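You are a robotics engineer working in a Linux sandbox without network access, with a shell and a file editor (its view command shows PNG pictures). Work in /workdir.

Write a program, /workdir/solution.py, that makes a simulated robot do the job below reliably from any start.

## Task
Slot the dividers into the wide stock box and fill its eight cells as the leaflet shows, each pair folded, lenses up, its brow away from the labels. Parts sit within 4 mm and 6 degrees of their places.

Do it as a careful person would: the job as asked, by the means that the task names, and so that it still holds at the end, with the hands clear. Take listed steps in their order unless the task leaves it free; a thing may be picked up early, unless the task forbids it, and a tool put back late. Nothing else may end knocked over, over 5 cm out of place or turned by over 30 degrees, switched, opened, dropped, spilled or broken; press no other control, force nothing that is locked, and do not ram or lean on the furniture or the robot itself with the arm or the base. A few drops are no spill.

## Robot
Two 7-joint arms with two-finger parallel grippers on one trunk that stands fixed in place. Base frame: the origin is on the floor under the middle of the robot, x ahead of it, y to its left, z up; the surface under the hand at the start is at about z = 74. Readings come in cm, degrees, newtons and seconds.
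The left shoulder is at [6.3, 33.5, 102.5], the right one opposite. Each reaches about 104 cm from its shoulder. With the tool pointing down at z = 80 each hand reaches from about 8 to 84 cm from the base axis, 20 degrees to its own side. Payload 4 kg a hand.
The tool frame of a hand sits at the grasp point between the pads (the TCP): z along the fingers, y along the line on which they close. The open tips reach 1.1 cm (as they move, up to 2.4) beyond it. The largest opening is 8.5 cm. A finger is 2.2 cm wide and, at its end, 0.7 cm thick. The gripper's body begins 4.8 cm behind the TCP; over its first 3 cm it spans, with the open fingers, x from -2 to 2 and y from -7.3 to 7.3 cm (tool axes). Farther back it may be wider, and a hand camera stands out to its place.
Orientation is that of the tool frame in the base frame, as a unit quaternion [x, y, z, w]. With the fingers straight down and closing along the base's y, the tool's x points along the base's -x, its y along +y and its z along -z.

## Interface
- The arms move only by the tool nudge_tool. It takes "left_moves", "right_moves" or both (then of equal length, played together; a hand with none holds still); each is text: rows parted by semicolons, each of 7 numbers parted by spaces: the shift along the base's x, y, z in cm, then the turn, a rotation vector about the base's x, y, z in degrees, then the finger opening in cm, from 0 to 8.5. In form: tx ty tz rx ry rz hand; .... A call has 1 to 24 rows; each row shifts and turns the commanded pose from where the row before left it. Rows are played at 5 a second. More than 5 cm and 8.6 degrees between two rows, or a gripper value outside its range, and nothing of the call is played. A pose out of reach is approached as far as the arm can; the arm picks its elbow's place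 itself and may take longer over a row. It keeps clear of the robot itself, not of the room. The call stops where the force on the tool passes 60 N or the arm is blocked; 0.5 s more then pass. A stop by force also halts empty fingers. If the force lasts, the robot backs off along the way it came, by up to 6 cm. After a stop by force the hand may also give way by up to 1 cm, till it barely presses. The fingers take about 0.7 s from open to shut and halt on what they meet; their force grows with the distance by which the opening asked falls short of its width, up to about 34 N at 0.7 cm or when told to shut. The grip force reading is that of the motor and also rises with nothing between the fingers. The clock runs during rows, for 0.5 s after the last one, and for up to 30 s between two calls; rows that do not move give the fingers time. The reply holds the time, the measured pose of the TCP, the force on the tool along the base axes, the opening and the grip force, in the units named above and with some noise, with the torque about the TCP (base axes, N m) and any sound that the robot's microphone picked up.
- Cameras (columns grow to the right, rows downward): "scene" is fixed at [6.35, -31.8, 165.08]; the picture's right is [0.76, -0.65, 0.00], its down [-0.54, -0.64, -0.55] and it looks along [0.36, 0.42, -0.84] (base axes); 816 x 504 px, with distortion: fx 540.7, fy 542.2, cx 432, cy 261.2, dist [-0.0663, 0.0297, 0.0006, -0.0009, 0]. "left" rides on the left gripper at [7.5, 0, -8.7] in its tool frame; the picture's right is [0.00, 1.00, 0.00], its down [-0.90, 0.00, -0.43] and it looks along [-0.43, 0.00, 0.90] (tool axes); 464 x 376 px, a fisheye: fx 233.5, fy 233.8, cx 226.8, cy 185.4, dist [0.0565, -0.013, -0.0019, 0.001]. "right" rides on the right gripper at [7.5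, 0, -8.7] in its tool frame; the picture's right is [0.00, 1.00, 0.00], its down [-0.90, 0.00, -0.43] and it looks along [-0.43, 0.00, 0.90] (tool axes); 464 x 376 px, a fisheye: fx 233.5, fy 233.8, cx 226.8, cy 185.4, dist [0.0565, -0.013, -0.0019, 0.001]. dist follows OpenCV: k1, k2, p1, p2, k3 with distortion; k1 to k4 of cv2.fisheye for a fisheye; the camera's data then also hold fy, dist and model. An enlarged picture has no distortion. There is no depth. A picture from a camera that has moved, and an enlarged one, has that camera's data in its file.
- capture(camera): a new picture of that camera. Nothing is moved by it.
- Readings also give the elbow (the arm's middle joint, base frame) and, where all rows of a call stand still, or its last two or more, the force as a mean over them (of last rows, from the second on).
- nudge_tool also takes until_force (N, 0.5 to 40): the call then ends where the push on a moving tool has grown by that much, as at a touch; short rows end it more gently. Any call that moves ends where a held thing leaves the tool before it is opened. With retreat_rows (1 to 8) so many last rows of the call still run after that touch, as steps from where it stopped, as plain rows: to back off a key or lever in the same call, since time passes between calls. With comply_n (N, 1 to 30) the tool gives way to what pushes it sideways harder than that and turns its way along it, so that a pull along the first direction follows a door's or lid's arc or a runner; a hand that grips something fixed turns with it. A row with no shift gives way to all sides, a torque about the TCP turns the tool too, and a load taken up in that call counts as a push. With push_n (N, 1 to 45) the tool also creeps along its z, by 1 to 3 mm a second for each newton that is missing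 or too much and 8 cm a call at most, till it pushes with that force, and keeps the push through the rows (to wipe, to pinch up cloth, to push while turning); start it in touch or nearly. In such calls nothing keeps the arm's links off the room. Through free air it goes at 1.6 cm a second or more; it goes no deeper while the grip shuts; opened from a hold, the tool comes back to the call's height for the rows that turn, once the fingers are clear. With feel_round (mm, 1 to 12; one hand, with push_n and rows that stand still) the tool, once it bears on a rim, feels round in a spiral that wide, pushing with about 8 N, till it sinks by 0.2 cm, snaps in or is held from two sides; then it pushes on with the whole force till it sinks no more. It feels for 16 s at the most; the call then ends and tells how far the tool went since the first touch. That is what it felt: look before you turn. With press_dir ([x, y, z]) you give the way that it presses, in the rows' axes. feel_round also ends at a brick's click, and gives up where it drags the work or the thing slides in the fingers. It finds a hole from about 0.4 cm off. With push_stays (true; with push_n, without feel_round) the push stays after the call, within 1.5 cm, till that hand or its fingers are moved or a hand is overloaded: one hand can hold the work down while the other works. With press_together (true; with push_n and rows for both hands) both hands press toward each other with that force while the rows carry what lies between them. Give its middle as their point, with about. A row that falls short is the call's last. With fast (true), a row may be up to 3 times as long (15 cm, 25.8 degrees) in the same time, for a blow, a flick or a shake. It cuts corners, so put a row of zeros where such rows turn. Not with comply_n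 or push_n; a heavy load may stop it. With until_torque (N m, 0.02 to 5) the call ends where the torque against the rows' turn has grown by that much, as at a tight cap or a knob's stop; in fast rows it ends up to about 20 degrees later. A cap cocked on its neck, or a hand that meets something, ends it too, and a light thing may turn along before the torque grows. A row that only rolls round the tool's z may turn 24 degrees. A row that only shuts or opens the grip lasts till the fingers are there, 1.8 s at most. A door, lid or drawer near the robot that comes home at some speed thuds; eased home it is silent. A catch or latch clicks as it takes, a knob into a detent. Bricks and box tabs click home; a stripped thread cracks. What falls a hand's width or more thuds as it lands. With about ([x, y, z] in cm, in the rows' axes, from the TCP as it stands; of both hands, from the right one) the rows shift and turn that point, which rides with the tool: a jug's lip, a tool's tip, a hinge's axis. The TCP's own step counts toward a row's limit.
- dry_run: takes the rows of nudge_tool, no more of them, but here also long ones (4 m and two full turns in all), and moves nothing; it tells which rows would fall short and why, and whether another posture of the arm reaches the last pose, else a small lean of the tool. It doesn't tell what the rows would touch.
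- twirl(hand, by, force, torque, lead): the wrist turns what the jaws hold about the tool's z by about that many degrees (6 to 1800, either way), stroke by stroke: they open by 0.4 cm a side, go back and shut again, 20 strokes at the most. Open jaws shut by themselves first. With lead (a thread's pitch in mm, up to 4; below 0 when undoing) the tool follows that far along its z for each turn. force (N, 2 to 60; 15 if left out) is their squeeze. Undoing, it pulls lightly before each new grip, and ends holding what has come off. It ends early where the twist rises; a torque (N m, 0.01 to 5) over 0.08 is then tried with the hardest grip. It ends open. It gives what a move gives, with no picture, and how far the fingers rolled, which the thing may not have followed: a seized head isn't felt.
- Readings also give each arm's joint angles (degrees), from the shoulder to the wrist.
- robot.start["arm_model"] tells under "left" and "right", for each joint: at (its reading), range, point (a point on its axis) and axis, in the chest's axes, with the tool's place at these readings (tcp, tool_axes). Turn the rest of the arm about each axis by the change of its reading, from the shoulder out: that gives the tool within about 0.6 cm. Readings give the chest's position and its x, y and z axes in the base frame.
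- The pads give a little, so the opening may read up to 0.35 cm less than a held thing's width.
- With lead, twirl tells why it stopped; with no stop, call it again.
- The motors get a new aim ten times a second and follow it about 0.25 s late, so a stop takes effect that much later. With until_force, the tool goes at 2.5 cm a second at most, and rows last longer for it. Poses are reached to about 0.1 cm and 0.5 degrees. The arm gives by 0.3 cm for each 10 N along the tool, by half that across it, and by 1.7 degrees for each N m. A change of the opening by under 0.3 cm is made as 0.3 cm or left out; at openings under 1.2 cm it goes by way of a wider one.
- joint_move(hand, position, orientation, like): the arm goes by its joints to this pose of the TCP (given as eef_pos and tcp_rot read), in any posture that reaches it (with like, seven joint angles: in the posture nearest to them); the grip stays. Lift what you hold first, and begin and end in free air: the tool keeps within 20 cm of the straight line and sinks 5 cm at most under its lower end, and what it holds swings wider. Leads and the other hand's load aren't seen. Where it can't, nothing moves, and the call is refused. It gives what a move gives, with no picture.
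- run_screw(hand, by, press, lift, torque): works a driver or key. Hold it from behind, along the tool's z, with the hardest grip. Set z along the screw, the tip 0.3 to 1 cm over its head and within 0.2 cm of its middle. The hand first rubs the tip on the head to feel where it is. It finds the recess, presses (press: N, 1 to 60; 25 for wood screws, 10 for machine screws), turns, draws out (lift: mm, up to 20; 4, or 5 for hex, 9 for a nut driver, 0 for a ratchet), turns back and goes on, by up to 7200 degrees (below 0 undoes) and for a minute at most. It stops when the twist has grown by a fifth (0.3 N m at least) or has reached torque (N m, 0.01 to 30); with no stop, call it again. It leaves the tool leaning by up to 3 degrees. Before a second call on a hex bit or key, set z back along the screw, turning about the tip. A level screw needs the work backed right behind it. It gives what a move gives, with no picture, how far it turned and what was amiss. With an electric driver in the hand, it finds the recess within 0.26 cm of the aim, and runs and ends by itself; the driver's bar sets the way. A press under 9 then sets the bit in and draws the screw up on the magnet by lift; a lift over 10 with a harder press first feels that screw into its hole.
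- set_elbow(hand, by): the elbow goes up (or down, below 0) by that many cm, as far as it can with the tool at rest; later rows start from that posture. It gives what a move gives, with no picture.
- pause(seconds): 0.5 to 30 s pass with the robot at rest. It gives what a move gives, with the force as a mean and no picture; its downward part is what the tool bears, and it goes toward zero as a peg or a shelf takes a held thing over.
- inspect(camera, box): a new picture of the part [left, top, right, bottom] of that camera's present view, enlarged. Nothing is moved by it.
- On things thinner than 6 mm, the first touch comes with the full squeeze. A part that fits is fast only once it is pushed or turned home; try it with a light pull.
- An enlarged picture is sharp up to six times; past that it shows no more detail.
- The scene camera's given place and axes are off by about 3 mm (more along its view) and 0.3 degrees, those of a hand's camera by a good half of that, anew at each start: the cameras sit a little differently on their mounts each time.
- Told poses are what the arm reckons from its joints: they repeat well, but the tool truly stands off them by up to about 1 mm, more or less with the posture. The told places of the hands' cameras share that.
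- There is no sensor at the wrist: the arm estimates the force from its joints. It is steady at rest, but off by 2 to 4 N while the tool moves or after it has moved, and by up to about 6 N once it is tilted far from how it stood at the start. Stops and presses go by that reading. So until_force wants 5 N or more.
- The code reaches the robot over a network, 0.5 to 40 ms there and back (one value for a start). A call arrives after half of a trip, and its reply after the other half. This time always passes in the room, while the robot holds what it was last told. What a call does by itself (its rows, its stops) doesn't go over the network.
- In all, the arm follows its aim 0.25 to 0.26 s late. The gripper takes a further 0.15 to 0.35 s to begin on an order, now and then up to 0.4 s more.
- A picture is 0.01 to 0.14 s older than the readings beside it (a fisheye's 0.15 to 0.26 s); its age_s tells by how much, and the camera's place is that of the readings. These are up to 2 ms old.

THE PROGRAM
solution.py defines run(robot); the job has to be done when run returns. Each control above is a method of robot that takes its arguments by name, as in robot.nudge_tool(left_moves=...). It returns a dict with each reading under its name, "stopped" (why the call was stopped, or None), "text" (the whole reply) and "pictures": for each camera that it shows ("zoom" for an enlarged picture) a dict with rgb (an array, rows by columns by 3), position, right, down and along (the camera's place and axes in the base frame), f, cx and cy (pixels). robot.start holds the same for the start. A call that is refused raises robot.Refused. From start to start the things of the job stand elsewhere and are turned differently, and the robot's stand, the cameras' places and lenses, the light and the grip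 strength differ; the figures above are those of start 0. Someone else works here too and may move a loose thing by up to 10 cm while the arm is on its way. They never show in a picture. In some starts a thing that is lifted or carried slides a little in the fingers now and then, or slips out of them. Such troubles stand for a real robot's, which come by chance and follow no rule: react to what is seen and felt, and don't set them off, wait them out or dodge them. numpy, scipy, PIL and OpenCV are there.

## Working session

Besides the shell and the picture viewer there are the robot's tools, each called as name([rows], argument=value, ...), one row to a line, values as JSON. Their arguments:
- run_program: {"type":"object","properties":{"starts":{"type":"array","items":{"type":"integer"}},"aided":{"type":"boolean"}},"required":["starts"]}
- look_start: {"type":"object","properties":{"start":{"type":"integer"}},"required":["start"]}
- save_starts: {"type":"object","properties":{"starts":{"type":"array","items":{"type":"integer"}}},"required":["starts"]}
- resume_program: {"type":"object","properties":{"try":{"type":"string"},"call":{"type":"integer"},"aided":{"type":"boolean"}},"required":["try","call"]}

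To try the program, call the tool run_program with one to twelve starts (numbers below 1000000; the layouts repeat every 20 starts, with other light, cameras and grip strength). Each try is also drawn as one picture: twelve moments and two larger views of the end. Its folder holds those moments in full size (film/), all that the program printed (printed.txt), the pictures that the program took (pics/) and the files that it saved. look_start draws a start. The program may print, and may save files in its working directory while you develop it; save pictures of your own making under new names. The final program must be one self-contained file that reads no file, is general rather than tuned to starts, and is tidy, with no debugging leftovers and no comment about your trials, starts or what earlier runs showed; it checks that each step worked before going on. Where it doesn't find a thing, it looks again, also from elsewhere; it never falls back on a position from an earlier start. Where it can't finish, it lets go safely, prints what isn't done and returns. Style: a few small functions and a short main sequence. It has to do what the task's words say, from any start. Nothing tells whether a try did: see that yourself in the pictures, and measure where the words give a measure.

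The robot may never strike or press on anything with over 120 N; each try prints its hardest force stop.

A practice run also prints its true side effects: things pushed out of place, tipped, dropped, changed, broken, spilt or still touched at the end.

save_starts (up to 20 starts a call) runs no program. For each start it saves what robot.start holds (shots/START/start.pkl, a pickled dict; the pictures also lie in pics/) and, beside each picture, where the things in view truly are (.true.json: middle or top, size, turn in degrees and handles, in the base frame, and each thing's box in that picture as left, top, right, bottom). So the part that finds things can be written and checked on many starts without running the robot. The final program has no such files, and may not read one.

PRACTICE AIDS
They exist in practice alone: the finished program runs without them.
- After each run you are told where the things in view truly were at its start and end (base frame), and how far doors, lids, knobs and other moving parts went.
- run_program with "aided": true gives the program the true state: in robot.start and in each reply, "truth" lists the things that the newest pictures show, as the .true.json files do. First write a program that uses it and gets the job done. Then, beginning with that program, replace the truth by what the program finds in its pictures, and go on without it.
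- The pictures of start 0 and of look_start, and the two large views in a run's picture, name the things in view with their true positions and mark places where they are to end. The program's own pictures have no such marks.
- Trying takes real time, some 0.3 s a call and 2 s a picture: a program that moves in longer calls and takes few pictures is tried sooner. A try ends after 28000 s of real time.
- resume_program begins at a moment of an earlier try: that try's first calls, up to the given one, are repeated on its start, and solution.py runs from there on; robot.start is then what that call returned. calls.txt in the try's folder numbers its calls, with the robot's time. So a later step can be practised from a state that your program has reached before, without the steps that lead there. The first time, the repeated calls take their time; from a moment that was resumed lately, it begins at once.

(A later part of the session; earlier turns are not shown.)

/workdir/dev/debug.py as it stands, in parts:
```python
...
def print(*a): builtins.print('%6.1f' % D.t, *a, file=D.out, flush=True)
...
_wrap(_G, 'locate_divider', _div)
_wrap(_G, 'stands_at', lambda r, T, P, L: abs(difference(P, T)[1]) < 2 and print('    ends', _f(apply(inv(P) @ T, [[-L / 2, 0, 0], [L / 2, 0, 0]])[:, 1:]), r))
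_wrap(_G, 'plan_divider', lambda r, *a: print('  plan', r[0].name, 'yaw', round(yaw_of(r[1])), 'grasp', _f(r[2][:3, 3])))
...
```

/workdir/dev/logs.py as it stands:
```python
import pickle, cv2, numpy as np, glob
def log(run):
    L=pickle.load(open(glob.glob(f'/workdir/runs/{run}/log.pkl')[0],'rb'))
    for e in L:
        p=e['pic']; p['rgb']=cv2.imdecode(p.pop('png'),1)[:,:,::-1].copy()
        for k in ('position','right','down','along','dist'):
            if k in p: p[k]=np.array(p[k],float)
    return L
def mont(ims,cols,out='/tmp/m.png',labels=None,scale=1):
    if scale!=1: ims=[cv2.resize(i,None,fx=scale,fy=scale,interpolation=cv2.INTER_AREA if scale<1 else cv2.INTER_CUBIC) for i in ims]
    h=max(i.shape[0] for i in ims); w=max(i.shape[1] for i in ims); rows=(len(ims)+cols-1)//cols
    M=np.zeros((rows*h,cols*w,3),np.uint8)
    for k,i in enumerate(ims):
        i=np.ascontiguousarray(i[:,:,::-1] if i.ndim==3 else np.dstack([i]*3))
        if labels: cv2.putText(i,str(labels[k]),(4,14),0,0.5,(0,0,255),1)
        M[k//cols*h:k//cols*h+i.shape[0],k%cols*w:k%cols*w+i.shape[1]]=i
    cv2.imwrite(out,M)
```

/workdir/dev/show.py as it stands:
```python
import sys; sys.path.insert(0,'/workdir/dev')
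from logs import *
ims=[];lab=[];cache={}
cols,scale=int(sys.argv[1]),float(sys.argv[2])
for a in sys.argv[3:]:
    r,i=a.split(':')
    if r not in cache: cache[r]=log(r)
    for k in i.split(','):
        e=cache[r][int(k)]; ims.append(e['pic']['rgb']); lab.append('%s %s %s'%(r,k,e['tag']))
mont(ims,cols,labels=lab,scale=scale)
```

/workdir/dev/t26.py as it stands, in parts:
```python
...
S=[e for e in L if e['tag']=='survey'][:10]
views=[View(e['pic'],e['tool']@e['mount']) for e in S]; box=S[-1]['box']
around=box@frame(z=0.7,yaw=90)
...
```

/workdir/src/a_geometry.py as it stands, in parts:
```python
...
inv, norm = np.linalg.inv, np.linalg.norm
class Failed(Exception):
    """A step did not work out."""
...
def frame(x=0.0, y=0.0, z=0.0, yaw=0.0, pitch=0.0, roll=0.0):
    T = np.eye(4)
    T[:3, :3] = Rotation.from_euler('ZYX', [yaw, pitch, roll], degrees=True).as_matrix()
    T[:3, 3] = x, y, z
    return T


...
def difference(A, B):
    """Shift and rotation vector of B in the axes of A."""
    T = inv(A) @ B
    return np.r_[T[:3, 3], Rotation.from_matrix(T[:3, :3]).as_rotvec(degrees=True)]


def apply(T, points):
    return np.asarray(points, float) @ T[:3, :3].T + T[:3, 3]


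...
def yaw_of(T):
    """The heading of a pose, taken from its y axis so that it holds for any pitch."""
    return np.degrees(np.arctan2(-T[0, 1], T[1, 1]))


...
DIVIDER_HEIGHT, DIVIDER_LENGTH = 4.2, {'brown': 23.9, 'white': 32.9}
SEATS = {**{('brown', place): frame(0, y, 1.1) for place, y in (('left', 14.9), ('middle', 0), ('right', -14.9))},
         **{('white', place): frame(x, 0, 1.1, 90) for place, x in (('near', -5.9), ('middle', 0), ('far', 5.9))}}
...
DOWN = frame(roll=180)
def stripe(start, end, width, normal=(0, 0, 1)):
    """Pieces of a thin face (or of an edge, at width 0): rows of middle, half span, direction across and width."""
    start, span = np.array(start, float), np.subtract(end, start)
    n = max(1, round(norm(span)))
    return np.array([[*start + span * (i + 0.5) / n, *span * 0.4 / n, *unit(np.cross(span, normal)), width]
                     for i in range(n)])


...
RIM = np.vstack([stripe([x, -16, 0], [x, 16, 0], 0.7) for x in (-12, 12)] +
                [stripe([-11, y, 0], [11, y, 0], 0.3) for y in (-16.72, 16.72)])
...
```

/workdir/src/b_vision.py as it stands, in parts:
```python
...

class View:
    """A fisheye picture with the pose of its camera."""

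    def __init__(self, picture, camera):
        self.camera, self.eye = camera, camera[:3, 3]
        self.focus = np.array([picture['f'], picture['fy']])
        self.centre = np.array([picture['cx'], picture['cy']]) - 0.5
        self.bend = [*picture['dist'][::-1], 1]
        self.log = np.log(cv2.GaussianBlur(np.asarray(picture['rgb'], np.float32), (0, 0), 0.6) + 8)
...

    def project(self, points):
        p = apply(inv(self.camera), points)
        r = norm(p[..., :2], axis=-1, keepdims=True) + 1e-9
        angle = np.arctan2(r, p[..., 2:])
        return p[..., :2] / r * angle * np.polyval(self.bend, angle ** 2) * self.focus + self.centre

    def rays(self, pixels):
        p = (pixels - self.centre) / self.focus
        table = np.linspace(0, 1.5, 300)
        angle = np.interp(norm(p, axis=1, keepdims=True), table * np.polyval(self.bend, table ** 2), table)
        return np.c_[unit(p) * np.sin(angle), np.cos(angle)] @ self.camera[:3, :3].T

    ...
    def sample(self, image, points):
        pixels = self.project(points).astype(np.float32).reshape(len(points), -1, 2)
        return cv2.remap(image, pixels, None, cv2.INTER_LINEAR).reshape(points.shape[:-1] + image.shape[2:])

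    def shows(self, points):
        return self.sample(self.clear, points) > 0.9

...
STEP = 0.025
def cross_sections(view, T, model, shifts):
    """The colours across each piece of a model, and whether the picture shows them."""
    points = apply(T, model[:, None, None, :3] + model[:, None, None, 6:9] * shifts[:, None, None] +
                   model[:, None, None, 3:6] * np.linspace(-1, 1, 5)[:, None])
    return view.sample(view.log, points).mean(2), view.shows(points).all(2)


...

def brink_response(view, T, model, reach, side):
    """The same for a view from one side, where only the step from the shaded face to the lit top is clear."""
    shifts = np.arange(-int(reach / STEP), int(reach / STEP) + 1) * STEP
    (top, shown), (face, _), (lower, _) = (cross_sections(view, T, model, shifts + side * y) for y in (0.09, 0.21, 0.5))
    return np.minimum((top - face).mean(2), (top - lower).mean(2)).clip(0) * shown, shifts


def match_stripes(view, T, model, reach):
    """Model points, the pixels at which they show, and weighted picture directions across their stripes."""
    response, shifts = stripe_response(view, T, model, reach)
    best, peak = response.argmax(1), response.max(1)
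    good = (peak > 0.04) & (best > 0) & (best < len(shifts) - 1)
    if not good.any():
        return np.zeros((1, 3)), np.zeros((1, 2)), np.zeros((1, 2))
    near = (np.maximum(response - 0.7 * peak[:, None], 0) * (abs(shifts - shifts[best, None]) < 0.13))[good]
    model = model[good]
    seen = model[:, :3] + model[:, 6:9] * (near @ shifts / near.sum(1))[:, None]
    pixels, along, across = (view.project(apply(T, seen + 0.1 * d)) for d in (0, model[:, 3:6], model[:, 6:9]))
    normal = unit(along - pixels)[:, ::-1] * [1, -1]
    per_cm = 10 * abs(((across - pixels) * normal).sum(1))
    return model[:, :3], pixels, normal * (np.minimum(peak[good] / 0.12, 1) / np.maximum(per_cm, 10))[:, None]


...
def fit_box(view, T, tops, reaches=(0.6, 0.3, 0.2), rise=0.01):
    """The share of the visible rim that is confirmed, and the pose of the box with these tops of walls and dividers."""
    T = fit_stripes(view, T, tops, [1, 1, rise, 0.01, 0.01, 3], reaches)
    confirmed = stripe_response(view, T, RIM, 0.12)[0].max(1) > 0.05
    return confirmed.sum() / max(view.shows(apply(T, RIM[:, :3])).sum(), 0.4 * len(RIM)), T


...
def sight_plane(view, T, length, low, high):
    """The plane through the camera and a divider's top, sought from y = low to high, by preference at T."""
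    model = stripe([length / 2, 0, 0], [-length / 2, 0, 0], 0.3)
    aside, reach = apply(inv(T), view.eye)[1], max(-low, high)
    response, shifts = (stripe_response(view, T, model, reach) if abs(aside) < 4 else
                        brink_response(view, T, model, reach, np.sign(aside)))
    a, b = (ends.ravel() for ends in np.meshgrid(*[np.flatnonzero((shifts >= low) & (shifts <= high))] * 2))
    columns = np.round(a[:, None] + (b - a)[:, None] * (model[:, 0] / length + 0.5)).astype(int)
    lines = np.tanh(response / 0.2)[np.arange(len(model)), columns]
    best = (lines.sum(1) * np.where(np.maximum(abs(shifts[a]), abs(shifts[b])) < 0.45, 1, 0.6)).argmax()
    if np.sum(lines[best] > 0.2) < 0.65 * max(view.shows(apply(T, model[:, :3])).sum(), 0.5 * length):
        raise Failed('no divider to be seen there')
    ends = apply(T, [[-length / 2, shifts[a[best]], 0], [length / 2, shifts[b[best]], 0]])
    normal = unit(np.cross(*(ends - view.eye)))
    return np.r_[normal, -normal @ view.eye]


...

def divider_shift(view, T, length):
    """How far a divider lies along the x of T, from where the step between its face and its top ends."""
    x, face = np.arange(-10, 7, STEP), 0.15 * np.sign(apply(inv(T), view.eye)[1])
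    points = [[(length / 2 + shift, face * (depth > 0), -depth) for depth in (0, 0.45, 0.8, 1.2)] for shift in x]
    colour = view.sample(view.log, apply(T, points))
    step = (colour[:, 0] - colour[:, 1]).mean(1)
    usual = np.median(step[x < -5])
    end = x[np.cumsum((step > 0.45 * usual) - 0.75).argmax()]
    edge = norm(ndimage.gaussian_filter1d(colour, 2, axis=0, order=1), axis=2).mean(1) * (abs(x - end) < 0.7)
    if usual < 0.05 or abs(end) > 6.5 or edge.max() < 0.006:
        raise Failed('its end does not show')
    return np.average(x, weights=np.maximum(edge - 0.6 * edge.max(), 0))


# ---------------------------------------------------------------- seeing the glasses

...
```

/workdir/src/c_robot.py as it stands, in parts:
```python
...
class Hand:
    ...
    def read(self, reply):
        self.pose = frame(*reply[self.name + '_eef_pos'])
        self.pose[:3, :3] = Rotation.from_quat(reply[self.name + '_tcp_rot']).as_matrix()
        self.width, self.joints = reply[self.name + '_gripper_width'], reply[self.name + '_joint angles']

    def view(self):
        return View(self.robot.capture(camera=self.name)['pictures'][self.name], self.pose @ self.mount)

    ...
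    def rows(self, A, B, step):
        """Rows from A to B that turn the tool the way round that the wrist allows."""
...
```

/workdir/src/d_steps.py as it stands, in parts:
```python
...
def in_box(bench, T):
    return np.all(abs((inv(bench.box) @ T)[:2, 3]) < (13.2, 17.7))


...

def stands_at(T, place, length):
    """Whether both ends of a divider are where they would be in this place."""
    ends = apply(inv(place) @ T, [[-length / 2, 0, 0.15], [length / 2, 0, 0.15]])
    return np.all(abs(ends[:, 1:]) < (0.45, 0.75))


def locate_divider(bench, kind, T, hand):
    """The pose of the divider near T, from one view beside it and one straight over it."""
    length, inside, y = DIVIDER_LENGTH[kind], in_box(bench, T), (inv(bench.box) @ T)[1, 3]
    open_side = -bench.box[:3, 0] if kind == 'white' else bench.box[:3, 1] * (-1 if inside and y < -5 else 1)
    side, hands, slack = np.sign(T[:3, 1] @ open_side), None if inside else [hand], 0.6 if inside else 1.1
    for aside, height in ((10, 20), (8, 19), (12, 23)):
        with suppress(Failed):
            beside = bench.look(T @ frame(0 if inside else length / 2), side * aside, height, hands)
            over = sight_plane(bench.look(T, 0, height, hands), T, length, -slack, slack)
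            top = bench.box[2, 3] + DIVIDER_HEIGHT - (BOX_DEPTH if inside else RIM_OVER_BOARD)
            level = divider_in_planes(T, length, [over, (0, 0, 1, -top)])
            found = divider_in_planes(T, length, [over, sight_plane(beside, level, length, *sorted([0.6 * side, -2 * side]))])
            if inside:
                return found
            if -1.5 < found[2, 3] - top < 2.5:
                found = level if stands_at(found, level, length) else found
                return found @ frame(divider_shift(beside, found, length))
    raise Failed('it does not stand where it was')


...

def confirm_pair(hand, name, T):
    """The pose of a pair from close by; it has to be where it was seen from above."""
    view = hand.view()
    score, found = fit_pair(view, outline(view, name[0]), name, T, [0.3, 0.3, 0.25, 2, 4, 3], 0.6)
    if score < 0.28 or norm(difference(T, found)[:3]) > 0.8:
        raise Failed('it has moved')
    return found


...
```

View /tmp/m.png

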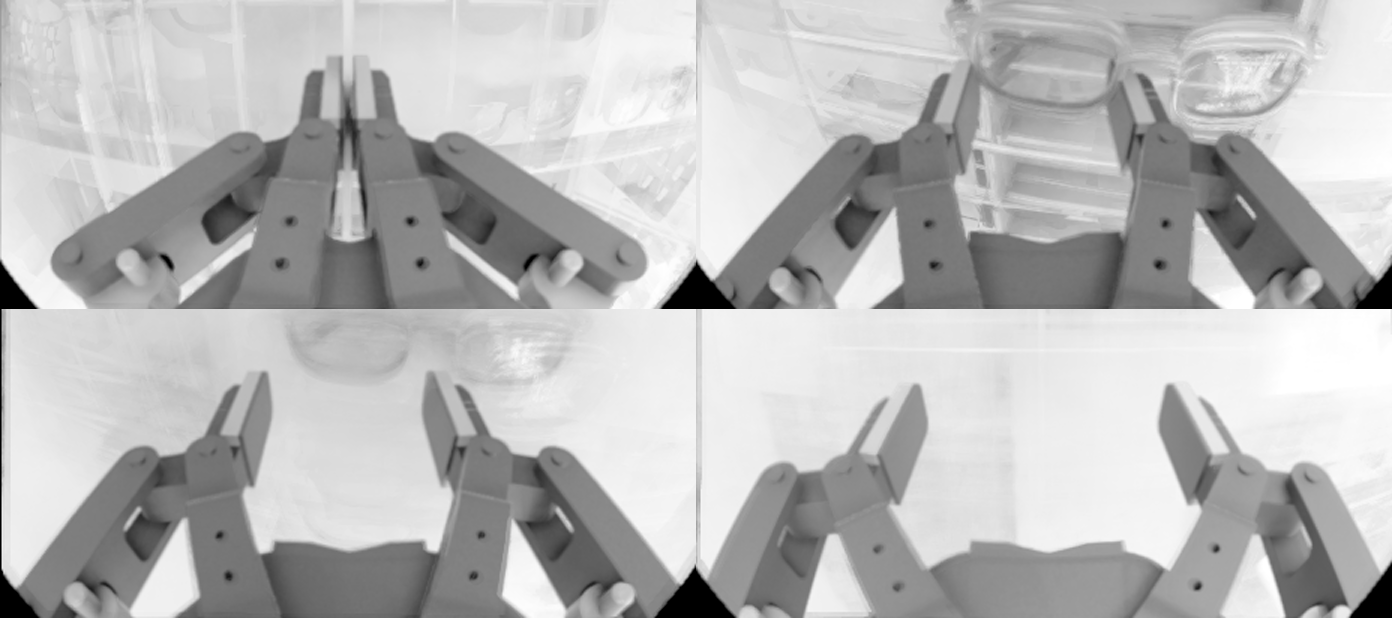

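```bash
cd /workdir; cat > dev/t28.py <<'EOF'
import sys; sys.path.insert(0,'/workdir/dev'); sys.path.insert(0,'/workdir')
from logs import *
exec(open('/workdir/src/a_geometry.py').read()); exec(open('/workdir/src/b_vision.py').read())
np.set_printoptions(precision=1,suppress=True,linewidth=200)
e=log('017_start24')[0]
I=View(dict(e['pic'],f=233.5,fy=233.5,cx=232,cy=188),np.array([[0,-.9011,-.4336,7.5],[1,0,0,0],[0,-.4336,.9011,-8.7],[0,0,0,1.]]))
for o,pts in (((696,309),[(1044,541),(1160,541),(1187,503),(1159,425),(1167,383),(1188,383),(1258,452),(1320,463),(1392,560)]),
  ((0,309),[(348,541),(432,541),(440,490),(423,415),(428,371),(450,371),(502,438),(566,448),(690,580)]),
  ((0,0),[(348,232),(348,232),(348,170),(348,100),(348,55),(375,55),(402,120),(460,131),(645,240)])):
    px=(np.array(pts)-o)/1.5+[0,170]; r=I.rays(px); P=I.eye+r*(-7.5/r[:,:1]); print(P[:,1].round(2)); print(P[:,2].round(2))
EOF
python dev/t28.py
```

```text
[0.  2.8 3.8 3.9 4.9 5.8 6.8 8.9 9.1]
[-4.2 -4.3 -3.3 -0.   2.5  2.5 -1.7 -2.6 -6.6]
[0.  2.  2.5 2.6 3.3 4.3 5.  7.1 8.5]
[-4.2 -4.2 -2.7  0.6  3.5  3.5 -0.8 -1.5 -7.1]
[0.  0.  0.  0.  0.  1.2 1.8 3.5 7.6]
[-4.2 -4.2 -2.2  1.   4.1  4.1 -0.1 -0.7 -5.7]
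```

```bash
cd /workdir; python - <<'EOF'
p='/workdir/src/b_vision.py'; s=open(p).read()
a=s.index("class View:"); b=s.index("    def project(self")
s=s[:a]+'''# Half the outline of the shut and of the open gripper, where its camera sees it on the tool's yz plane.
SHUT = np.array([(0, -4.2), (0, -4.2), (0, -2.2), (0, 1), (0, 4.1), (1.1, 4.1), (1.7, -.1), (3.4, -.7), (7.6, -5.7), (9, -11)])
OPEN = np.array([(0, -4.2), (2.8, -4.2), (3.8, -3.3), (3.9, 0), (4.9, 2.5), (5.8, 2.5), (6.8, -1.7), (8.9, -2.6), (9.1, -6.6),
                 (9, -11)])


class View:
    """A fisheye picture with the pose of its camera and a mask of what the gripper leaves clear."""

    def __init__(self, picture, tool, mount, opening):
        self.camera, self.eye = tool @ mount, (tool @ mount)[:3, 3]
        self.focus = np.array([picture['f'], picture['fy']])
        self.centre = np.array([picture['cx'], picture['cy']]) - 0.5
        self.bend = [*picture['dist'][::-1], 1]
        self.log = np.log(cv2.GaussianBlur(np.asarray(picture['rgb'], np.float32), (0, 0), 0.6) + 8)
        half = SHUT + (OPEN - SHUT) * (max(opening, 0) / 8.5) ** np.array([1, 2.5])
        gripper = self.project(apply(tool, np.insert(np.r_[half, half[::-1] * [-1, 1]], 0, 0, axis=1)))
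        clear = np.zeros(self.log.shape[:2], np.float32)
        cv2.circle(clear, self.centre.astype(int).tolist(), int(1.1 * self.focus[0]), 1, -1)
        self.clear = cv2.erode(cv2.fillPoly(clear, [gripper.round().astype(np.int32)], 0), np.ones((5, 5)))

'''+s[b:]
open(p,'w').write(s)
p='/workdir/src/c_robot.py'; s=open(p).read()
s=s.replace("[self.name], self.pose @ self.mount)","[self.name], self.pose, self.mount, self.width)")
open(p,'w').write(s)
import re,glob
for p in ['dev/t17.py','dev/t18.py','dev/t26.py','dev/t16.py','dev/t19.py']:
    s=open(p).read(); s=s.replace("View(e['pic'],e['tool']@e['mount'])","View(e['pic'],e['tool'],e['mount'],e['width'])"); open(p,'w').write(s)
EOF
cat dev/t17.py; python - <<'EOF'
import sys; sys.path.insert(0,'/workdir/dev')
from logs import *
exec(open('/workdir/src/a_geometry.py').read()); exec(open('/workdir/src/b_vision.py').read())
ims=[]
L=log('017_start37')
for w in (8.5,5.7,5.0,0.3):
    e=[e for e in L if abs(e['width']-w)<0.2][3]; v=View(e['pic'],e['tool'],e['mount'],e['width'])
    im=e['pic']['rgb'].copy(); cv2.drawContours(im,cv2.findContours(v.clear.astype(np.uint8),1,1)[0],-1,(255,0,0),1); ims.append(im)
mont(ims,4,scale=.75)
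EOF
cp /tmp/m.png /tmp/m2.png; python dev/t26.py 017_start23
```

```text
import sys; sys.path.insert(0,'/workdir/dev'); sys.path.insert(0,'/workdir')
from logs import *
exec(open('/workdir/src/a_geometry.py').read()); exec(open('/workdir/src/b_vision.py').read())
def top(key):
    T=SEATS[key]; l=DIVIDER_LENGTH[key[0]]/2-1
    return stripe(*apply(T,[[-l,0,0],[l,0,0]]),0.3)
def fb(view,T,model,reaches=(0.6,0.3,0.2),rise=0.01):
    T = fit_stripes(view, T, model, [1, 1, rise, 0.01, 0.01, 3], reaches)
    confirmed = stripe_response(view, T, model, 0.12)[0].max(1) > 0.05
    return confirmed.sum() / max(view.shows(apply(T, model[:, :3])).sum(), 0.4 * len(model)), T
keys=list(SEATS); names=[k[0]+' divider '+k[1] for k in keys]
for run in sys.argv[1:]:
    L=log(run); print(run)
    for i,e in enumerate(L):
        b=[t for t in e['truth'] if t['name']=='wide stock box']
        if not b or e['box'] is None or e['cur'] is None: continue
        tb=frame(*b[0]['centre'][:2],e['box'][2,3],(b[0]['yaw']+45)%90-45)
        v=View(e['pic'],e['tool'],e['mount'],e['width']); x,y,z=apply(inv(tb),v.eye)
        if abs(x)>16 or abs(y)>17: continue
        n=names.index(e['cur']); model=np.vstack([RIM]+[top(k) for k in keys[:n]])
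        s1,T1=fb(v,tb@frame(0.15,-0.3),RIM); s2,T2=fb(v,tb@frame(0.15,-0.3),model)
        print(i,e['tag'][:6],e['hand'][0],n,'eye %5.1f %5.1f hd %4.0f'%(x,y,yaw_of(e['tool']@DOWN)),'rim %.2f'%s1,difference(tb,T1)[[0,1,5]].round(2),'all %.2f'%s2,difference(tb,T2)[[0,1,5]].round(2))
[array([21. , -0.3]), array([17.9, -0.1]), array([14.9, -0.1]), array([11.9 , -0.31]), array([-11.6,   2. ])]
```

View /tmp/m2.png

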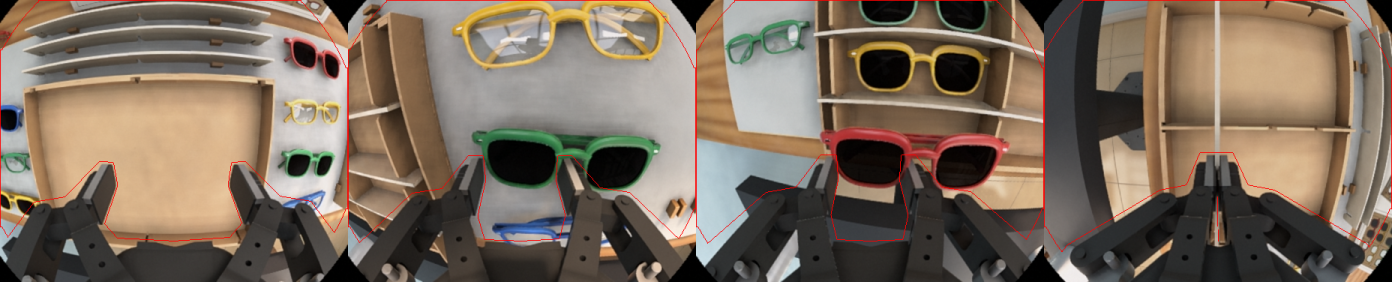

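```bash
cd /workdir; cat > dev/t29.py <<'EOF'
# replay locate_divider on logged pairs of views
import sys; sys.path.insert(0,'/workdir/dev')
from logs import *
for f in ('a_geometry','b_vision','c_robot','d_steps'): exec(open('/workdir/src/%s.py'%f).read())
np.set_printoptions(precision=2,suppress=True,linewidth=200)
class B:
    def look(s,*a):
        if not s.v: raise Failed()
        return s.v.pop(0)
rng=np.random.default_rng(0); n=bad=0; E=[]
for run in sys.argv[1:]:
    L=log(run)
    for i,(e,f) in enumerate(zip(L,L[1:])):
        if e['tag']!='locate_divider' or f['tag']!='locate_divider' or e['cur']!=f['cur']: continue
        kind=e['cur'].split()[0]; Ln=DIVIDER_LENGTH[kind]; hd=yaw_of(f['tool']@DOWN)
        v,w=(View(x['pic'],x['tool'],x['mount'],x['width']) for x in (e,f))
        for t in f['truth']:
            if t['name']!=kind+' divider' or t['size'][0]<20: continue
            T=frame(*t['centre'][:2],t['centre'][2]+2.1,hd+(t['yaw']-hd+90)%180-90)
            if abs(apply(inv(T),w.eye)[1])>1 or abs(apply(inv(T),v.eye)[1])<6 or t['tilt']>10: continue
            b=B(); b.box=f['box']; b.v=[v,w]; n+=1
            R=T@frame(*rng.uniform(-1,1,2)*[.5,.25],0,rng.uniform(-.6,.6))
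            R[2,3]=b.box[2,3]+(1.1 if in_box(b,T) else .7)
            try:
                F=locate_divider(b,kind,R,None); d=difference(T,F)
                if in_box(b,T): d[0]=0
                ends=apply(inv(T)@F,[[-Ln/2,0,0],[Ln/2,0,0]])[:,1:]; E.append(np.r_[d[0],ends.ravel()])
                if abs(d[0])>.35 or abs(ends[:,0]).max()>.35 or abs(ends[:,1]).max()>.6: bad+=1; print(run,i,e['cur'],'in' if in_box(b,T) else 'out','top',t['foot_top_z'][1],'x %.2f'%d[0],ends.ravel())
            except Failed: bad+=1; print(run,i,e['cur'],'in' if in_box(b,T) else 'out','top',t['foot_top_z'][1],'FAIL')
print(n,bad,np.mean(E,0),np.std(E,0))
EOF
python dev/t29.py 016_start2{0,1,2,4} 016_start3{1,7} 017_start{22,23,37,38}
```

```text
016_start20 36 white divider middle out top 79.1 FAIL
016_start20 44 white divider far out top 79.1 FAIL
016_start20 47 white divider far out top 80.6 x 0.10 [-0.02  0.04 -0.08 -0.65]
016_start20 50 white divider far in top 79.5 x 0.00 [ 0.02 -0.26 -0.35 -0.62]
016_start21 16 brown divider left out top 79.1 FAIL
016_start21 48 white divider far out top 79.1 x 0.39 [-0.01 -0.1   0.04 -0.1 ]
016_start21 60 white divider far out top 79.1 FAIL
016_start22 32 brown divider left out top 80.7 x -6.37 [-0.28 -0.84 -0.29 -0.09]
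016_start24 38 white divider middle out top 79.1 FAIL
016_start24 45 white divider far out top 79.1 FAIL
016_start37 41 white divider far out top 79.1 FAIL
016_start37 59 white divider far out top 79.1 FAIL
016_start37 61 white divider far out top 79.1 FAIL
016_start37 77 white divider far out top 79.1 FAIL
016_start37 79 white divider far out top 79.1 FAIL
017_start23 33 white divider near out top 79.1 FAIL
017_start23 36 white divider near out top 79.1 FAIL
017_start23 40 white divider near out top 79.1 x -5.79 [-0.01 -0.17 -0.09 -0.17]
017_start23 75 white divider middle out top 79.1 x -1.12 [-0.02 -0.01 -0.07 -0.01]
017_start38 36 white divider middle out top 79.1 FAIL
017_start38 43 white divider far out top 79.1 FAIL
017_start38 45 white divider far out top 79.1 FAIL
017_start38 47 white divider far out top 79.1 FAIL
017_start38 60 white divider far out top 79.1 FAIL
017_start38 62 white divider far out top 79.1 x 4.49 [-0.05 -0.09 -0.06 -0.09]
017_start38 66 white divider far out top 79.1 FAIL
017_start38 70 white divider far out top 80.6 x 0.22 [ 0.2   0.07  0.26 -0.92]
171 27 [-0.02  0.01 -0.09 -0.02 -0.09] [0.8  0.07 0.11 0.1  0.15]
```

```bash
cd /workdir; sed -i 's/^class B:/import traceback\nclass suppress:\n    def __init__(s,*a): pass\n    def __enter__(s): pass\n    def __exit__(s,t,v,tb):\n        if t is Failed and str(v): B.why=(str(v),traceback.extract_tb(tb)[0].lineno)\n        return t is Failed\nclass B:/; s/,.FAIL.)/,"FAIL",B.why)/' dev/t29.py; python dev/t29.py 016_start2{0,1,4} 016_start37 017_start{23,38} | grep FAIL; python dev/show.py 4 0.75 016_start20:36,44 016_start21:16,60 016_start37:41 017_start38:36,43,62
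```

```text
016_start20 36 white divider middle out top 79.1 FAIL ('its end does not show', 62)
016_start20 44 white divider far out top 79.1 FAIL ('its end does not show', 62)
016_start21 16 brown divider left out top 79.1 FAIL ('its end does not show', 62)
016_start21 60 white divider far out top 79.1 FAIL ('its end does not show', 62)
016_start24 38 white divider middle out top 79.1 FAIL ('its end does not show', 62)
016_start24 45 white divider far out top 79.1 FAIL ('its end does not show', 62)
016_start37 41 white divider far out top 79.1 FAIL ('its end does not show', 62)
016_start37 59 white divider far out top 79.1 FAIL ('its end does not show', 62)
016_start37 77 white divider far out top 79.1 FAIL ('its end does not show', 62)
016_start37 79 white divider far out top 79.1 FAIL ('its end does not show', 62)
017_start23 33 white divider near out top 79.1 FAIL ('its end does not show', 62)
017_start23 36 white divider near out top 79.1 FAIL ('its end does not show', 62)
017_start38 36 white divider middle out top 79.1 FAIL ('its end does not show', 62)
017_start38 43 white divider far out top 79.1 FAIL ('its end does not show', 62)
017_start38 45 white divider far out top 79.1 FAIL ('its end does not show', 62)
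017_start38 47 white divider far out top 79.1 FAIL ('its end does not show', 62)
017_start38 60 white divider far out top 79.1 FAIL ('its end does not show', 62)
017_start38 66 white divider far out top 79.1 FAIL ('its end does not show', 62)
```

View /tmp/m.png

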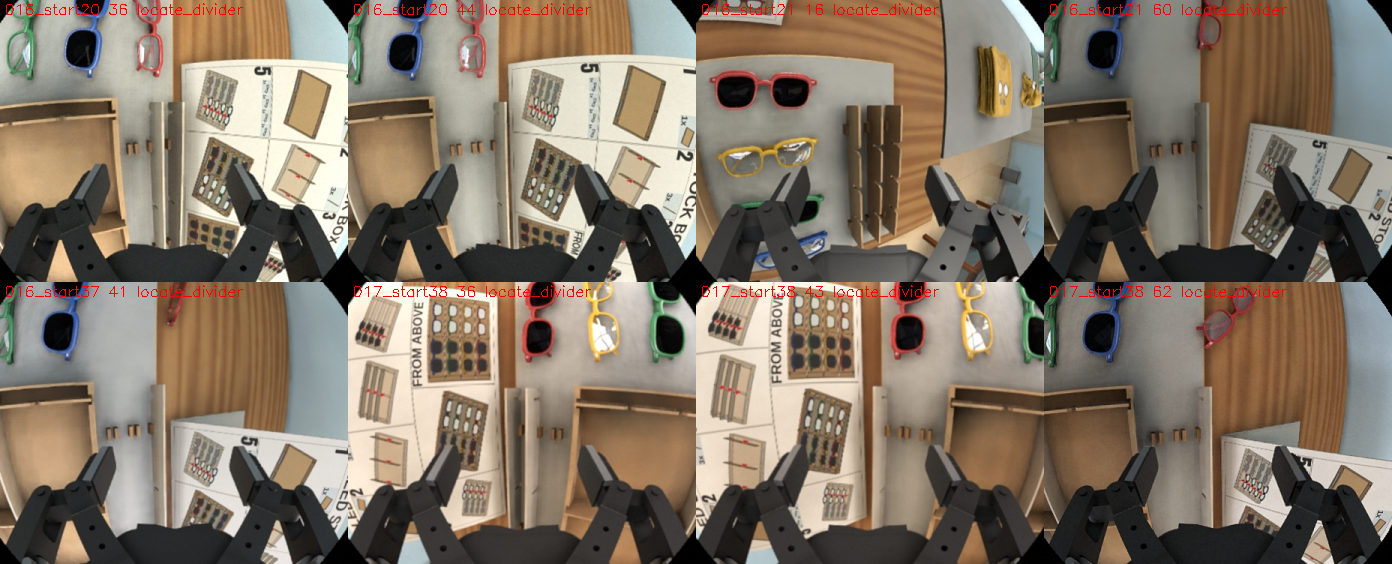

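```bash
cd /workdir; python - <<'EOF'
p='/workdir/src/d_steps.py'; s=open(p).read()
s=s.replace("""                found = level if stands_at(found, level, length) else found
                return found @ frame(divider_shift(beside, found, length))
""","""                return (level if stands_at(found, level, length) else found) @ frame(divider_shift(beside, found, length))
""")
open(p,'w').write(s)
EOF
python dev/t29.py 016_start2{0,1,2,4} 016_start3{1,7} 017_start{22,23,37,38}
```

```text
016_start20 47 white divider far out top 80.6 x 0.10 [-0.02  0.04 -0.08 -0.65]
016_start20 50 white divider far in top 79.5 x 0.00 [ 0.02 -0.26 -0.35 -0.62]
016_start21 48 white divider far out top 79.1 x 0.41 [-0.01 -0.1   0.04 -0.1 ]
016_start22 32 brown divider left out top 80.7 x -6.37 [-0.28 -0.84 -0.29 -0.09]
016_start24 45 white divider far out top 79.1 FAIL ('its end does not show', 61)
017_start23 40 white divider near out top 79.1 x -6.06 [-0.01 -0.17 -0.09 -0.17]
017_start23 75 white divider middle out top 79.1 x -1.08 [-0.02 -0.01 -0.07 -0.01]
017_start38 36 white divider middle out top 79.1 FAIL ('its end does not show', 61)
017_start38 43 white divider far out top 79.1 FAIL ('its end does not show', 61)
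017_start38 45 white divider far out top 79.1 FAIL ('its end does not show', 61)
017_start38 47 white divider far out top 79.1 FAIL ('its end does not show', 61)
017_start38 60 white divider far out top 79.1 FAIL ('its end does not show', 61)
017_start38 62 white divider far out top 79.1 FAIL ('its end does not show', 61)
017_start38 66 white divider far out top 79.1 FAIL ('its end does not show', 61)
017_start38 70 white divider far out top 80.6 x 0.22 [ 0.2   0.07  0.26 -0.92]
171 15 [-0.04  0.01 -0.09 -0.02 -0.09] [0.7  0.08 0.11 0.1  0.15]
```

```bash
cd /workdir; cat > dev/t30.py <<'EOF'
import sys; sys.path.insert(0,'/workdir/dev')
from logs import *
for f in ('a_geometry','b_vision','c_robot','d_steps'): exec(open('/workdir/src/%s.py'%f).read())
np.set_printoptions(precision=2,suppress=True,linewidth=200)
ims=[];lab=[];C={}
for a in sys.argv[1:]:
    r,i=a.split(':'); L=C.setdefault(r,None) or log(r); C={r:L}; e,f=L[int(i)],L[int(i)+1]
    v,w=(View(x['pic'],x['tool'],x['mount'],x['width']) for x in (e,f)); hd=yaw_of(f['tool']@DOWN); kind=e['cur'].split()[0]; Ln=DIVIDER_LENGTH[kind]
    for t in f['truth']:
        if t['name']!=kind+' divider': continue
        T=frame(*t['centre'][:2],t['centre'][2]+2.1,hd+(t['yaw']-hd+90)%180-90)
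        if abs(apply(inv(T),w.eye)[1])>1 or t['size'][0]<20: continue
        side=np.sign(apply(inv(T),v.eye)[1])
        xs=np.arange(-10,7,0.04); zs=np.arange(1.5,-5,-0.04)
        P=np.stack(np.broadcast_arrays(xs[None]+Ln/2,0.15*side,zs[:,None]),-1)
        c=v.sample(v.log,apply(T,P)); ims.append(np.clip(np.exp(c)-8,0,255).astype(np.uint8)); lab.append(a)
mont(ims,3,labels=lab)
EOF
python dev/t30.py 016_start24:45 017_start23:40 017_start23:75 017_start38:36 017_start38:43 017_start38:62 016_start21:48 016_start21:16 016_start20:36
```

```text
(no output)
```

View /tmp/m.png

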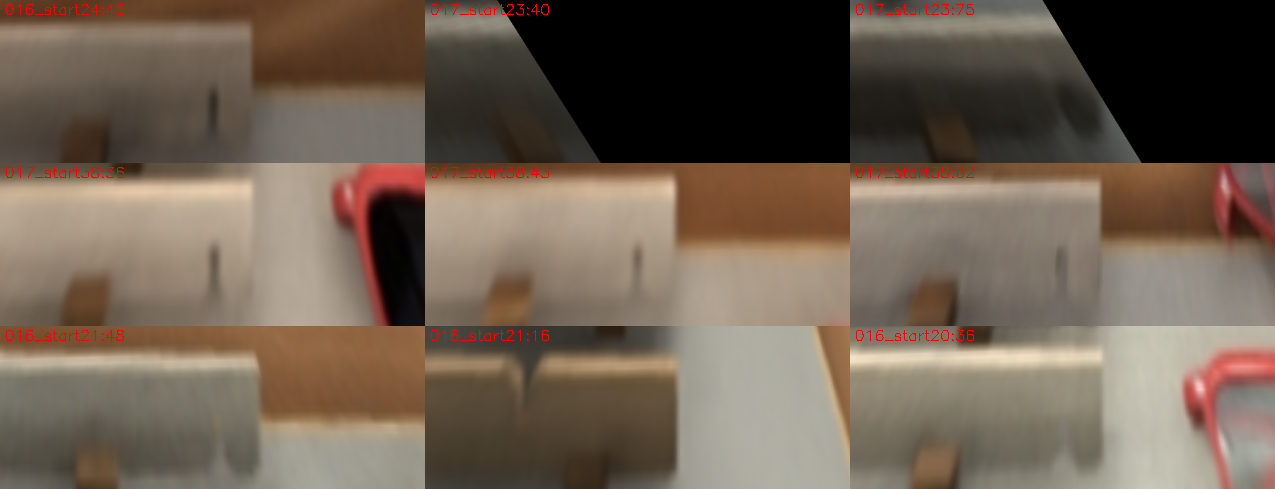

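```bash
cd /workdir; python - <<'EOF'
p='/workdir/src/b_vision.py'; s=open(p).read()
a=s.index("def divider_shift("); b=s.index("# ---------------------------------------------------------------- seeing the glasses")
s=s[:a]+'''def divider_shift(view, T, length):
    """How far a divider lies along the x of T, from the upright edge at which its top and its face end."""
    x, face = np.arange(-4, 4, STEP), 0.15 * np.sign(apply(inv(T), view.eye)[1])
    points = apply(T, [[(length / 2 + shift, face * (depth > 0), -depth) for depth in (0, 0.45, 1, 1.6)] for shift in x])
    slope = ndimage.gaussian_filter1d(view.sample(view.log, points), 3, axis=0, order=1) / STEP
    edge = norm(slope, axis=2) * view.shows(points)
    clarity = np.tanh(edge / 0.5).mean(1) * np.exp(-(x / 3) ** 2)
    if clarity.max() < 0.22:
        raise Failed('its end does not show')
    edge = edge.mean(1) * (abs(x - x[clarity.argmax()]) < 0.5)
    return np.average(x, weights=np.maximum(edge - 0.6 * edge.max(), 0))


'''+s[b:]
open(p,'w').write(s)
EOF
sed -i 's/if abs(apply(inv(T),w.eye)\[1\])>1 or/if abs(apply(inv(T),w.eye)[0])>2+8*(t["centre"][2]>77.2) or (e["tool"]-f["tool"])[2,3]>6 or abs(apply(inv(T),w.eye)[1])>1 or/; s/rng.uniform(-1,1,2)\*\[.5,.25\]/rng.uniform(-1,1,2)*[1.2,.25]/' dev/t29.py
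python dev/t29.py 016_start2{0,1,2,4} 016_start3{1,7} 017_start{22,23,37,38}
```

```text
016_start20 47 white divider far out top 80.6 x 0.10 [-0.02  0.04 -0.08 -0.65]
016_start20 50 white divider far in top 79.5 x 0.00 [ 0.02 -0.26 -0.35 -0.62]
016_start22 32 brown divider left out top 80.7 x -0.31 [-0.31 -1.03 -0.05  1.19]
016_start24 38 white divider middle out top 79.1 x 0.43 [-0.01 -0.05 -0.16 -0.05]
017_start22 19 brown divider left in top 79.5 x 0.00 [-0.07 -0.11 -0.11 -0.61]Traceback (most recent call last):
  File "/workdir/dev/t29.py", line 32, in <module>
    F=locate_divider(b,kind,R,None); d=difference(T,F)
  File "<string>", line 62, in locate_divider
Failed: it does not stand where it was

During handling of the above exception, another exception occurred:

Traceback (most recent call last):
  File "/workdir/dev/t29.py", line 36, in <module>
    except Failed: bad+=1; print(run,i,e['cur'],'in' if in_box(b,T) else 'out','top',t['foot_top_z'][1],"FAIL",B.why)
                                                                                                               ^^^^^
AttributeError: type object 'B' has no attribute 'why'
```

```bash
cd /workdir; sed -i 's/b=B(); b.box/B.why=None; b=B(); b.box/' dev/t29.py
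python dev/t29.py 016_start2{0,1,2,4} 016_start3{1,7} 017_start{22,23,37,38}
```

```text
016_start20 47 white divider far out top 80.6 x 0.10 [-0.02  0.04 -0.08 -0.65]
016_start20 50 white divider far in top 79.5 x 0.00 [ 0.02 -0.26 -0.35 -0.62]
016_start22 32 brown divider left out top 80.7 x -0.31 [-0.31 -1.03 -0.05  1.19]
016_start24 38 white divider middle out top 79.1 x 0.43 [-0.01 -0.05 -0.16 -0.05]
017_start22 19 brown divider left in top 79.5 x 0.00 [-0.07 -0.11 -0.11 -0.61]
017_start38 36 white divider middle out top 79.1 FAIL None
017_start38 43 white divider far out top 79.1 x 0.21 [0.02 1.74 0.14 2.92]
017_start38 45 white divider far out top 79.1 FAIL None
017_start38 47 white divider far out top 79.1 x 0.13 [0.03 1.41 0.15 2.72]
017_start38 60 white divider far out top 79.1 FAIL None
017_start38 70 white divider far out top 80.6 x 0.22 [ 0.22  0.03  0.25 -0.95]
149 11 [ 0.04  0.01 -0.07 -0.02 -0.04] [0.08 0.08 0.23 0.1  0.39]
```

```bash
cd /workdir; python - <<'EOF'
p='/workdir/src/b_vision.py'; s=open(p).read()
a=s.index("def brink_response("); b=s.index("def match_stripes")
s=s[:a]+'''def brink_response(view, T, model, reach, side):
    """The same for a view from one side: the top is lighter than the face and differs from what lies behind."""
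    shifts = np.arange(-int(reach / STEP), int(reach / STEP) + 1) * STEP
    (behind, _), (rear, _), (top, shown), (face, _), (lower, _) = (
        cross_sections(view, T, model, shifts + side * y) for y in (-0.23, -0.07, 0.09, 0.21, 0.5))
    steps = np.minimum((top - face).mean(2), (top - lower).mean(2)), abs(rear - behind).mean(2) - 0.01
    return 0.8 * np.clip(steps, 0, 0.15).sum(0) * shown, shifts


'''+s[b:]
s=s.replace("np.where(np.maximum(abs(shifts[a]), abs(shifts[b])) < 0.45, 1, 0.6))","np.exp(-np.maximum(abs(shifts[a]), abs(shifts[b])).clip(0.3) / 2))")
open(p,'w').write(s)
EOF
python dev/t29.py 016_start2{0,1,2,4} 016_start3{1,7} 017_start{22,23,37,38}
```

```text
016_start20 47 white divider far out top 80.6 x 0.10 [ 0.03  0.03 -0.18 -0.7 ]
016_start22 32 brown divider left out top 80.7 x -0.20 [-0.38 -0.81 -0.15  0.55]
016_start24 38 white divider middle out top 79.1 x 0.43 [-0.01 -0.05 -0.16 -0.05]
016_start37 24 brown divider middle in top 79.5 x 0.00 [ 0.03 -0.48 -0.18 -0.69]
017_start22 19 brown divider left in top 79.5 x 0.00 [-0.07 -0.52 -0.11 -0.77]
017_start23 66 white divider near out top 79.1 x 0.01 [ 0.02  0.67 -0.1   0.32]
017_start23 109 white divider middle out top 79.1 x 0.11 [ 0.    0.61 -0.02  0.14]
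017_start23 196 white divider far out top 79.1 x 0.12 [ 0.01  0.6  -0.08  0.02]
017_start38 70 white divider far out top 80.6 x 0.21 [ 0.22 -0.22  0.25 -0.84]
149 9 [ 0.04  0.01 -0.08 -0.01 -0.09] [0.07 0.08 0.19 0.1  0.18]
```

```bash
cd /workdir; python - <<'EOF'
p='/workdir/src/d_steps.py'; s=open(p).read()
a=s.index("def stands_at("); b=s.index("def locate_divider")
s=s[:a]+'''def stands_at(T, place, length, rise=0.65):
    """Whether both ends of a divider are where they would be in this place."""
    _, y, z = apply(inv(place) @ T, [[-length / 2, 0, 0], [length / 2, 0, 0]]).T
    return abs(y).max() < 0.45 and -1.2 < z.min() and z.max() < rise


'''+s[b:]
s=s.replace("stands_at(found, level, length) else","stands_at(found, level, length, 0.95) else")
open(p,'w').write(s)
p='/workdir/dev/debug.py'; s=open(p).read()
s=s.replace("lambda r, T, P, L: abs","lambda r, T, P, L, *a: abs")
open(p,'w').write(s)
EOF
cat > dev/t31.py <<'EOF'
import sys; sys.path.insert(0,'/workdir/dev'); sys.path.insert(0,'/workdir')
from logs import *
exec(open('/workdir/src/a_geometry.py').read()); exec(open('/workdir/src/b_vision.py').read())
np.set_printoptions(precision=2,suppress=True,linewidth=200)
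def top(key):
    T=SEATS[key]; l=DIVIDER_LENGTH[key[0]]*.45
    return stripe(*apply(T,[[-l,0,0],[l,0,0]]),0.3)
keys=list(SEATS); names=[k[0]+' divider '+k[1] for k in keys]; rows={}
for run in sys.argv[1:]:
    L=log(run); cnt={}
    for i,e in enumerate(L):
        b=[t for t in e['truth'] if t['name']=='wide stock box']
        if e['box'] is None: continue
        tb=frame(*b[0]['centre'][:2],e['box'][2,3],(b[0]['yaw']+45)%90-45) if b else e['box']
        v=View(e['pic'],e['tool'],e['mount'],e['width']); x,y,z=apply(inv(tb),v.eye)
        if abs(x)>16 or abs(y)>15.7 or z<13 or e['tag']=='confirm_pair': continue
        cnt[e['tag']]=cnt.get(e['tag'],0)+1
        if cnt[e['tag']]>14: continue
        n=names.index(e['cur']) if e['cur'] in names else 6 if e['cur'] else 0; model=np.vstack([RIM]+[top(k) for k in keys[:n]])
        s,T=fit_box(v,tb@frame(0.15,-0.3),model); s2,T2=fit_box(v,tb@frame(1.6,-1.5),model)
        d=difference(tb,T)[[0,1,5]]; d2=difference(tb,T2)[[0,1,5]]
        rows.setdefault(e['tag'],[]).append([s,*d,s2 if norm(d2[:2]-d[:2])>.3 else 0])
        if s<0.75 or (b and norm(d[:2])>0.3): print(run,i,e['tag'],'%.2f'%s,d,'eye %.0f %.0f %.0f'%(x,y,z))
for k,r in rows.items(): r=np.array(r); print(k,len(r),'support',np.percentile(r[:,0],[0,5,50]),'err sd',r[:,1:4].std(0),'wrong fit support',np.percentile(r[:,4],[50,95,100]))
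EOF
python dev/t31.py 016_start2{0,1,4} 017_start{22,23,24,37,38}
```

```text
016_start20 4 calibrate 0.98 [ 0.36 -0.09  0.24] eye 9 4 20
016_start20 92 set_pair_down 0.74 [-0.05  0.06  0.05] eye 11 9 13
016_start20 96 set_pair_down 0.69 [-0.01  0.05  0.13] eye 3 9 15
016_start20 164 set_pair_down 0.74 [0.12 0.13 0.1 ] eye -1 9 13
016_start21 2 calibrate 0.98 [-0.2  -0.35  0.23] eye 9 -4 20
016_start21 4 calibrate 0.98 [ 0.05 -0.3   0.05] eye 9 4 20
016_start21 39 locate_divider 0.74 [ 0.02 -0.13  0.31] eye 8 15 21
016_start21 44 locate_divider 0.46 [-0.   -0.17  0.2 ] eye 12 -10 21
016_start21 46 locate_divider 0.46 [ 0.03 -0.05  0.01] eye 14 -10 20
016_start21 48 locate_divider 0.65 [-0.17 -0.3  -0.04] eye 10 -10 24
016_start21 122 locate_pair 0.74 [ 0.15 -0.66 -0.11] eye -3 7 20
016_start24 36 locate_divider 0.74 [0.08 0.08 0.08] eye 8 15 21
016_start24 38 locate_divider 0.72 [0.02 0.02 0.02] eye 10 15 20
016_start24 92 set_pair_down 0.69 [-0.03 -0.    0.01] eye 3 9 15
017_start22 41 locate_divider 0.37 [-0.06  0.07 -0.2 ] eye 12 16 21
017_start23 2 calibrate 0.73 [ 0.08 -0.28 -0.2 ] eye 9 -4 20
017_start23 3 calibrate 0.72 [ 0.31 -0.43 -0.14] eye 9 -4 20
017_start23 11 survey 0.99 [ 0.2   0.28 -0.  ] eye 2 0 24
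017_start23 23 insert_divider 0.96 [ 0.25 -0.31  0.15] eye 7 -0 18
017_start23 24 locate_divider 0.74 [0.34 0.1  0.49] eye 0 10 21
017_start23 25 locate_divider 0.82 [ 0.42 -0.16  0.21] eye 0 -0 21
017_start23 39 locate_divider 0.49 [0.06 0.13 0.21] eye 12 12 24
017_start23 41 locate_divider 0.49 [-0.08  0.04  0.1 ] eye 14 12 23
017_start23 43 locate_divider 0.60 [0.02 0.13 0.24] eye 10 12 27
017_start37 41 locate_divider 0.65 [0.   0.09 0.05] eye 10 16 20
017_start37 64 set_pair_down 0.69 [-0.05  0.07 -0.06] eye 3 9 15
calibrate 30 support [0.72 0.82 0.98] err sd [0.13 0.14 0.15] wrong fit support [0.44 0.62 0.72]
survey 73 support [0.92 0.95 0.98] err sd [0.08 0.08 0.26] wrong fit support [0.38 0.65 0.82]
insert_divider 47 support [0.8  0.91 0.95] err sd [0.08 0.1  0.31] wrong fit support [0.44 0.73 0.92]
locate_divider 89 support [0.37 0.53 0.96] err sd [0.1  0.11 0.31] wrong fit support [0.39 0.66 0.86]
set_pair_down 58 support [0.69 0.73 0.86] err sd [0.08 0.2  0.21] wrong fit support [0.57 0.77 0.97]
locate_pair 90 support [0.74 0.83 0.95] err sd [0.08 0.12 0.22] wrong fit support [0.38 0.68 0.84]
recover 46 support [0.95 0.96 0.98] err sd [0.09 0.05 0.26] wrong fit support [0.3  0.69 0.7 ]
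```

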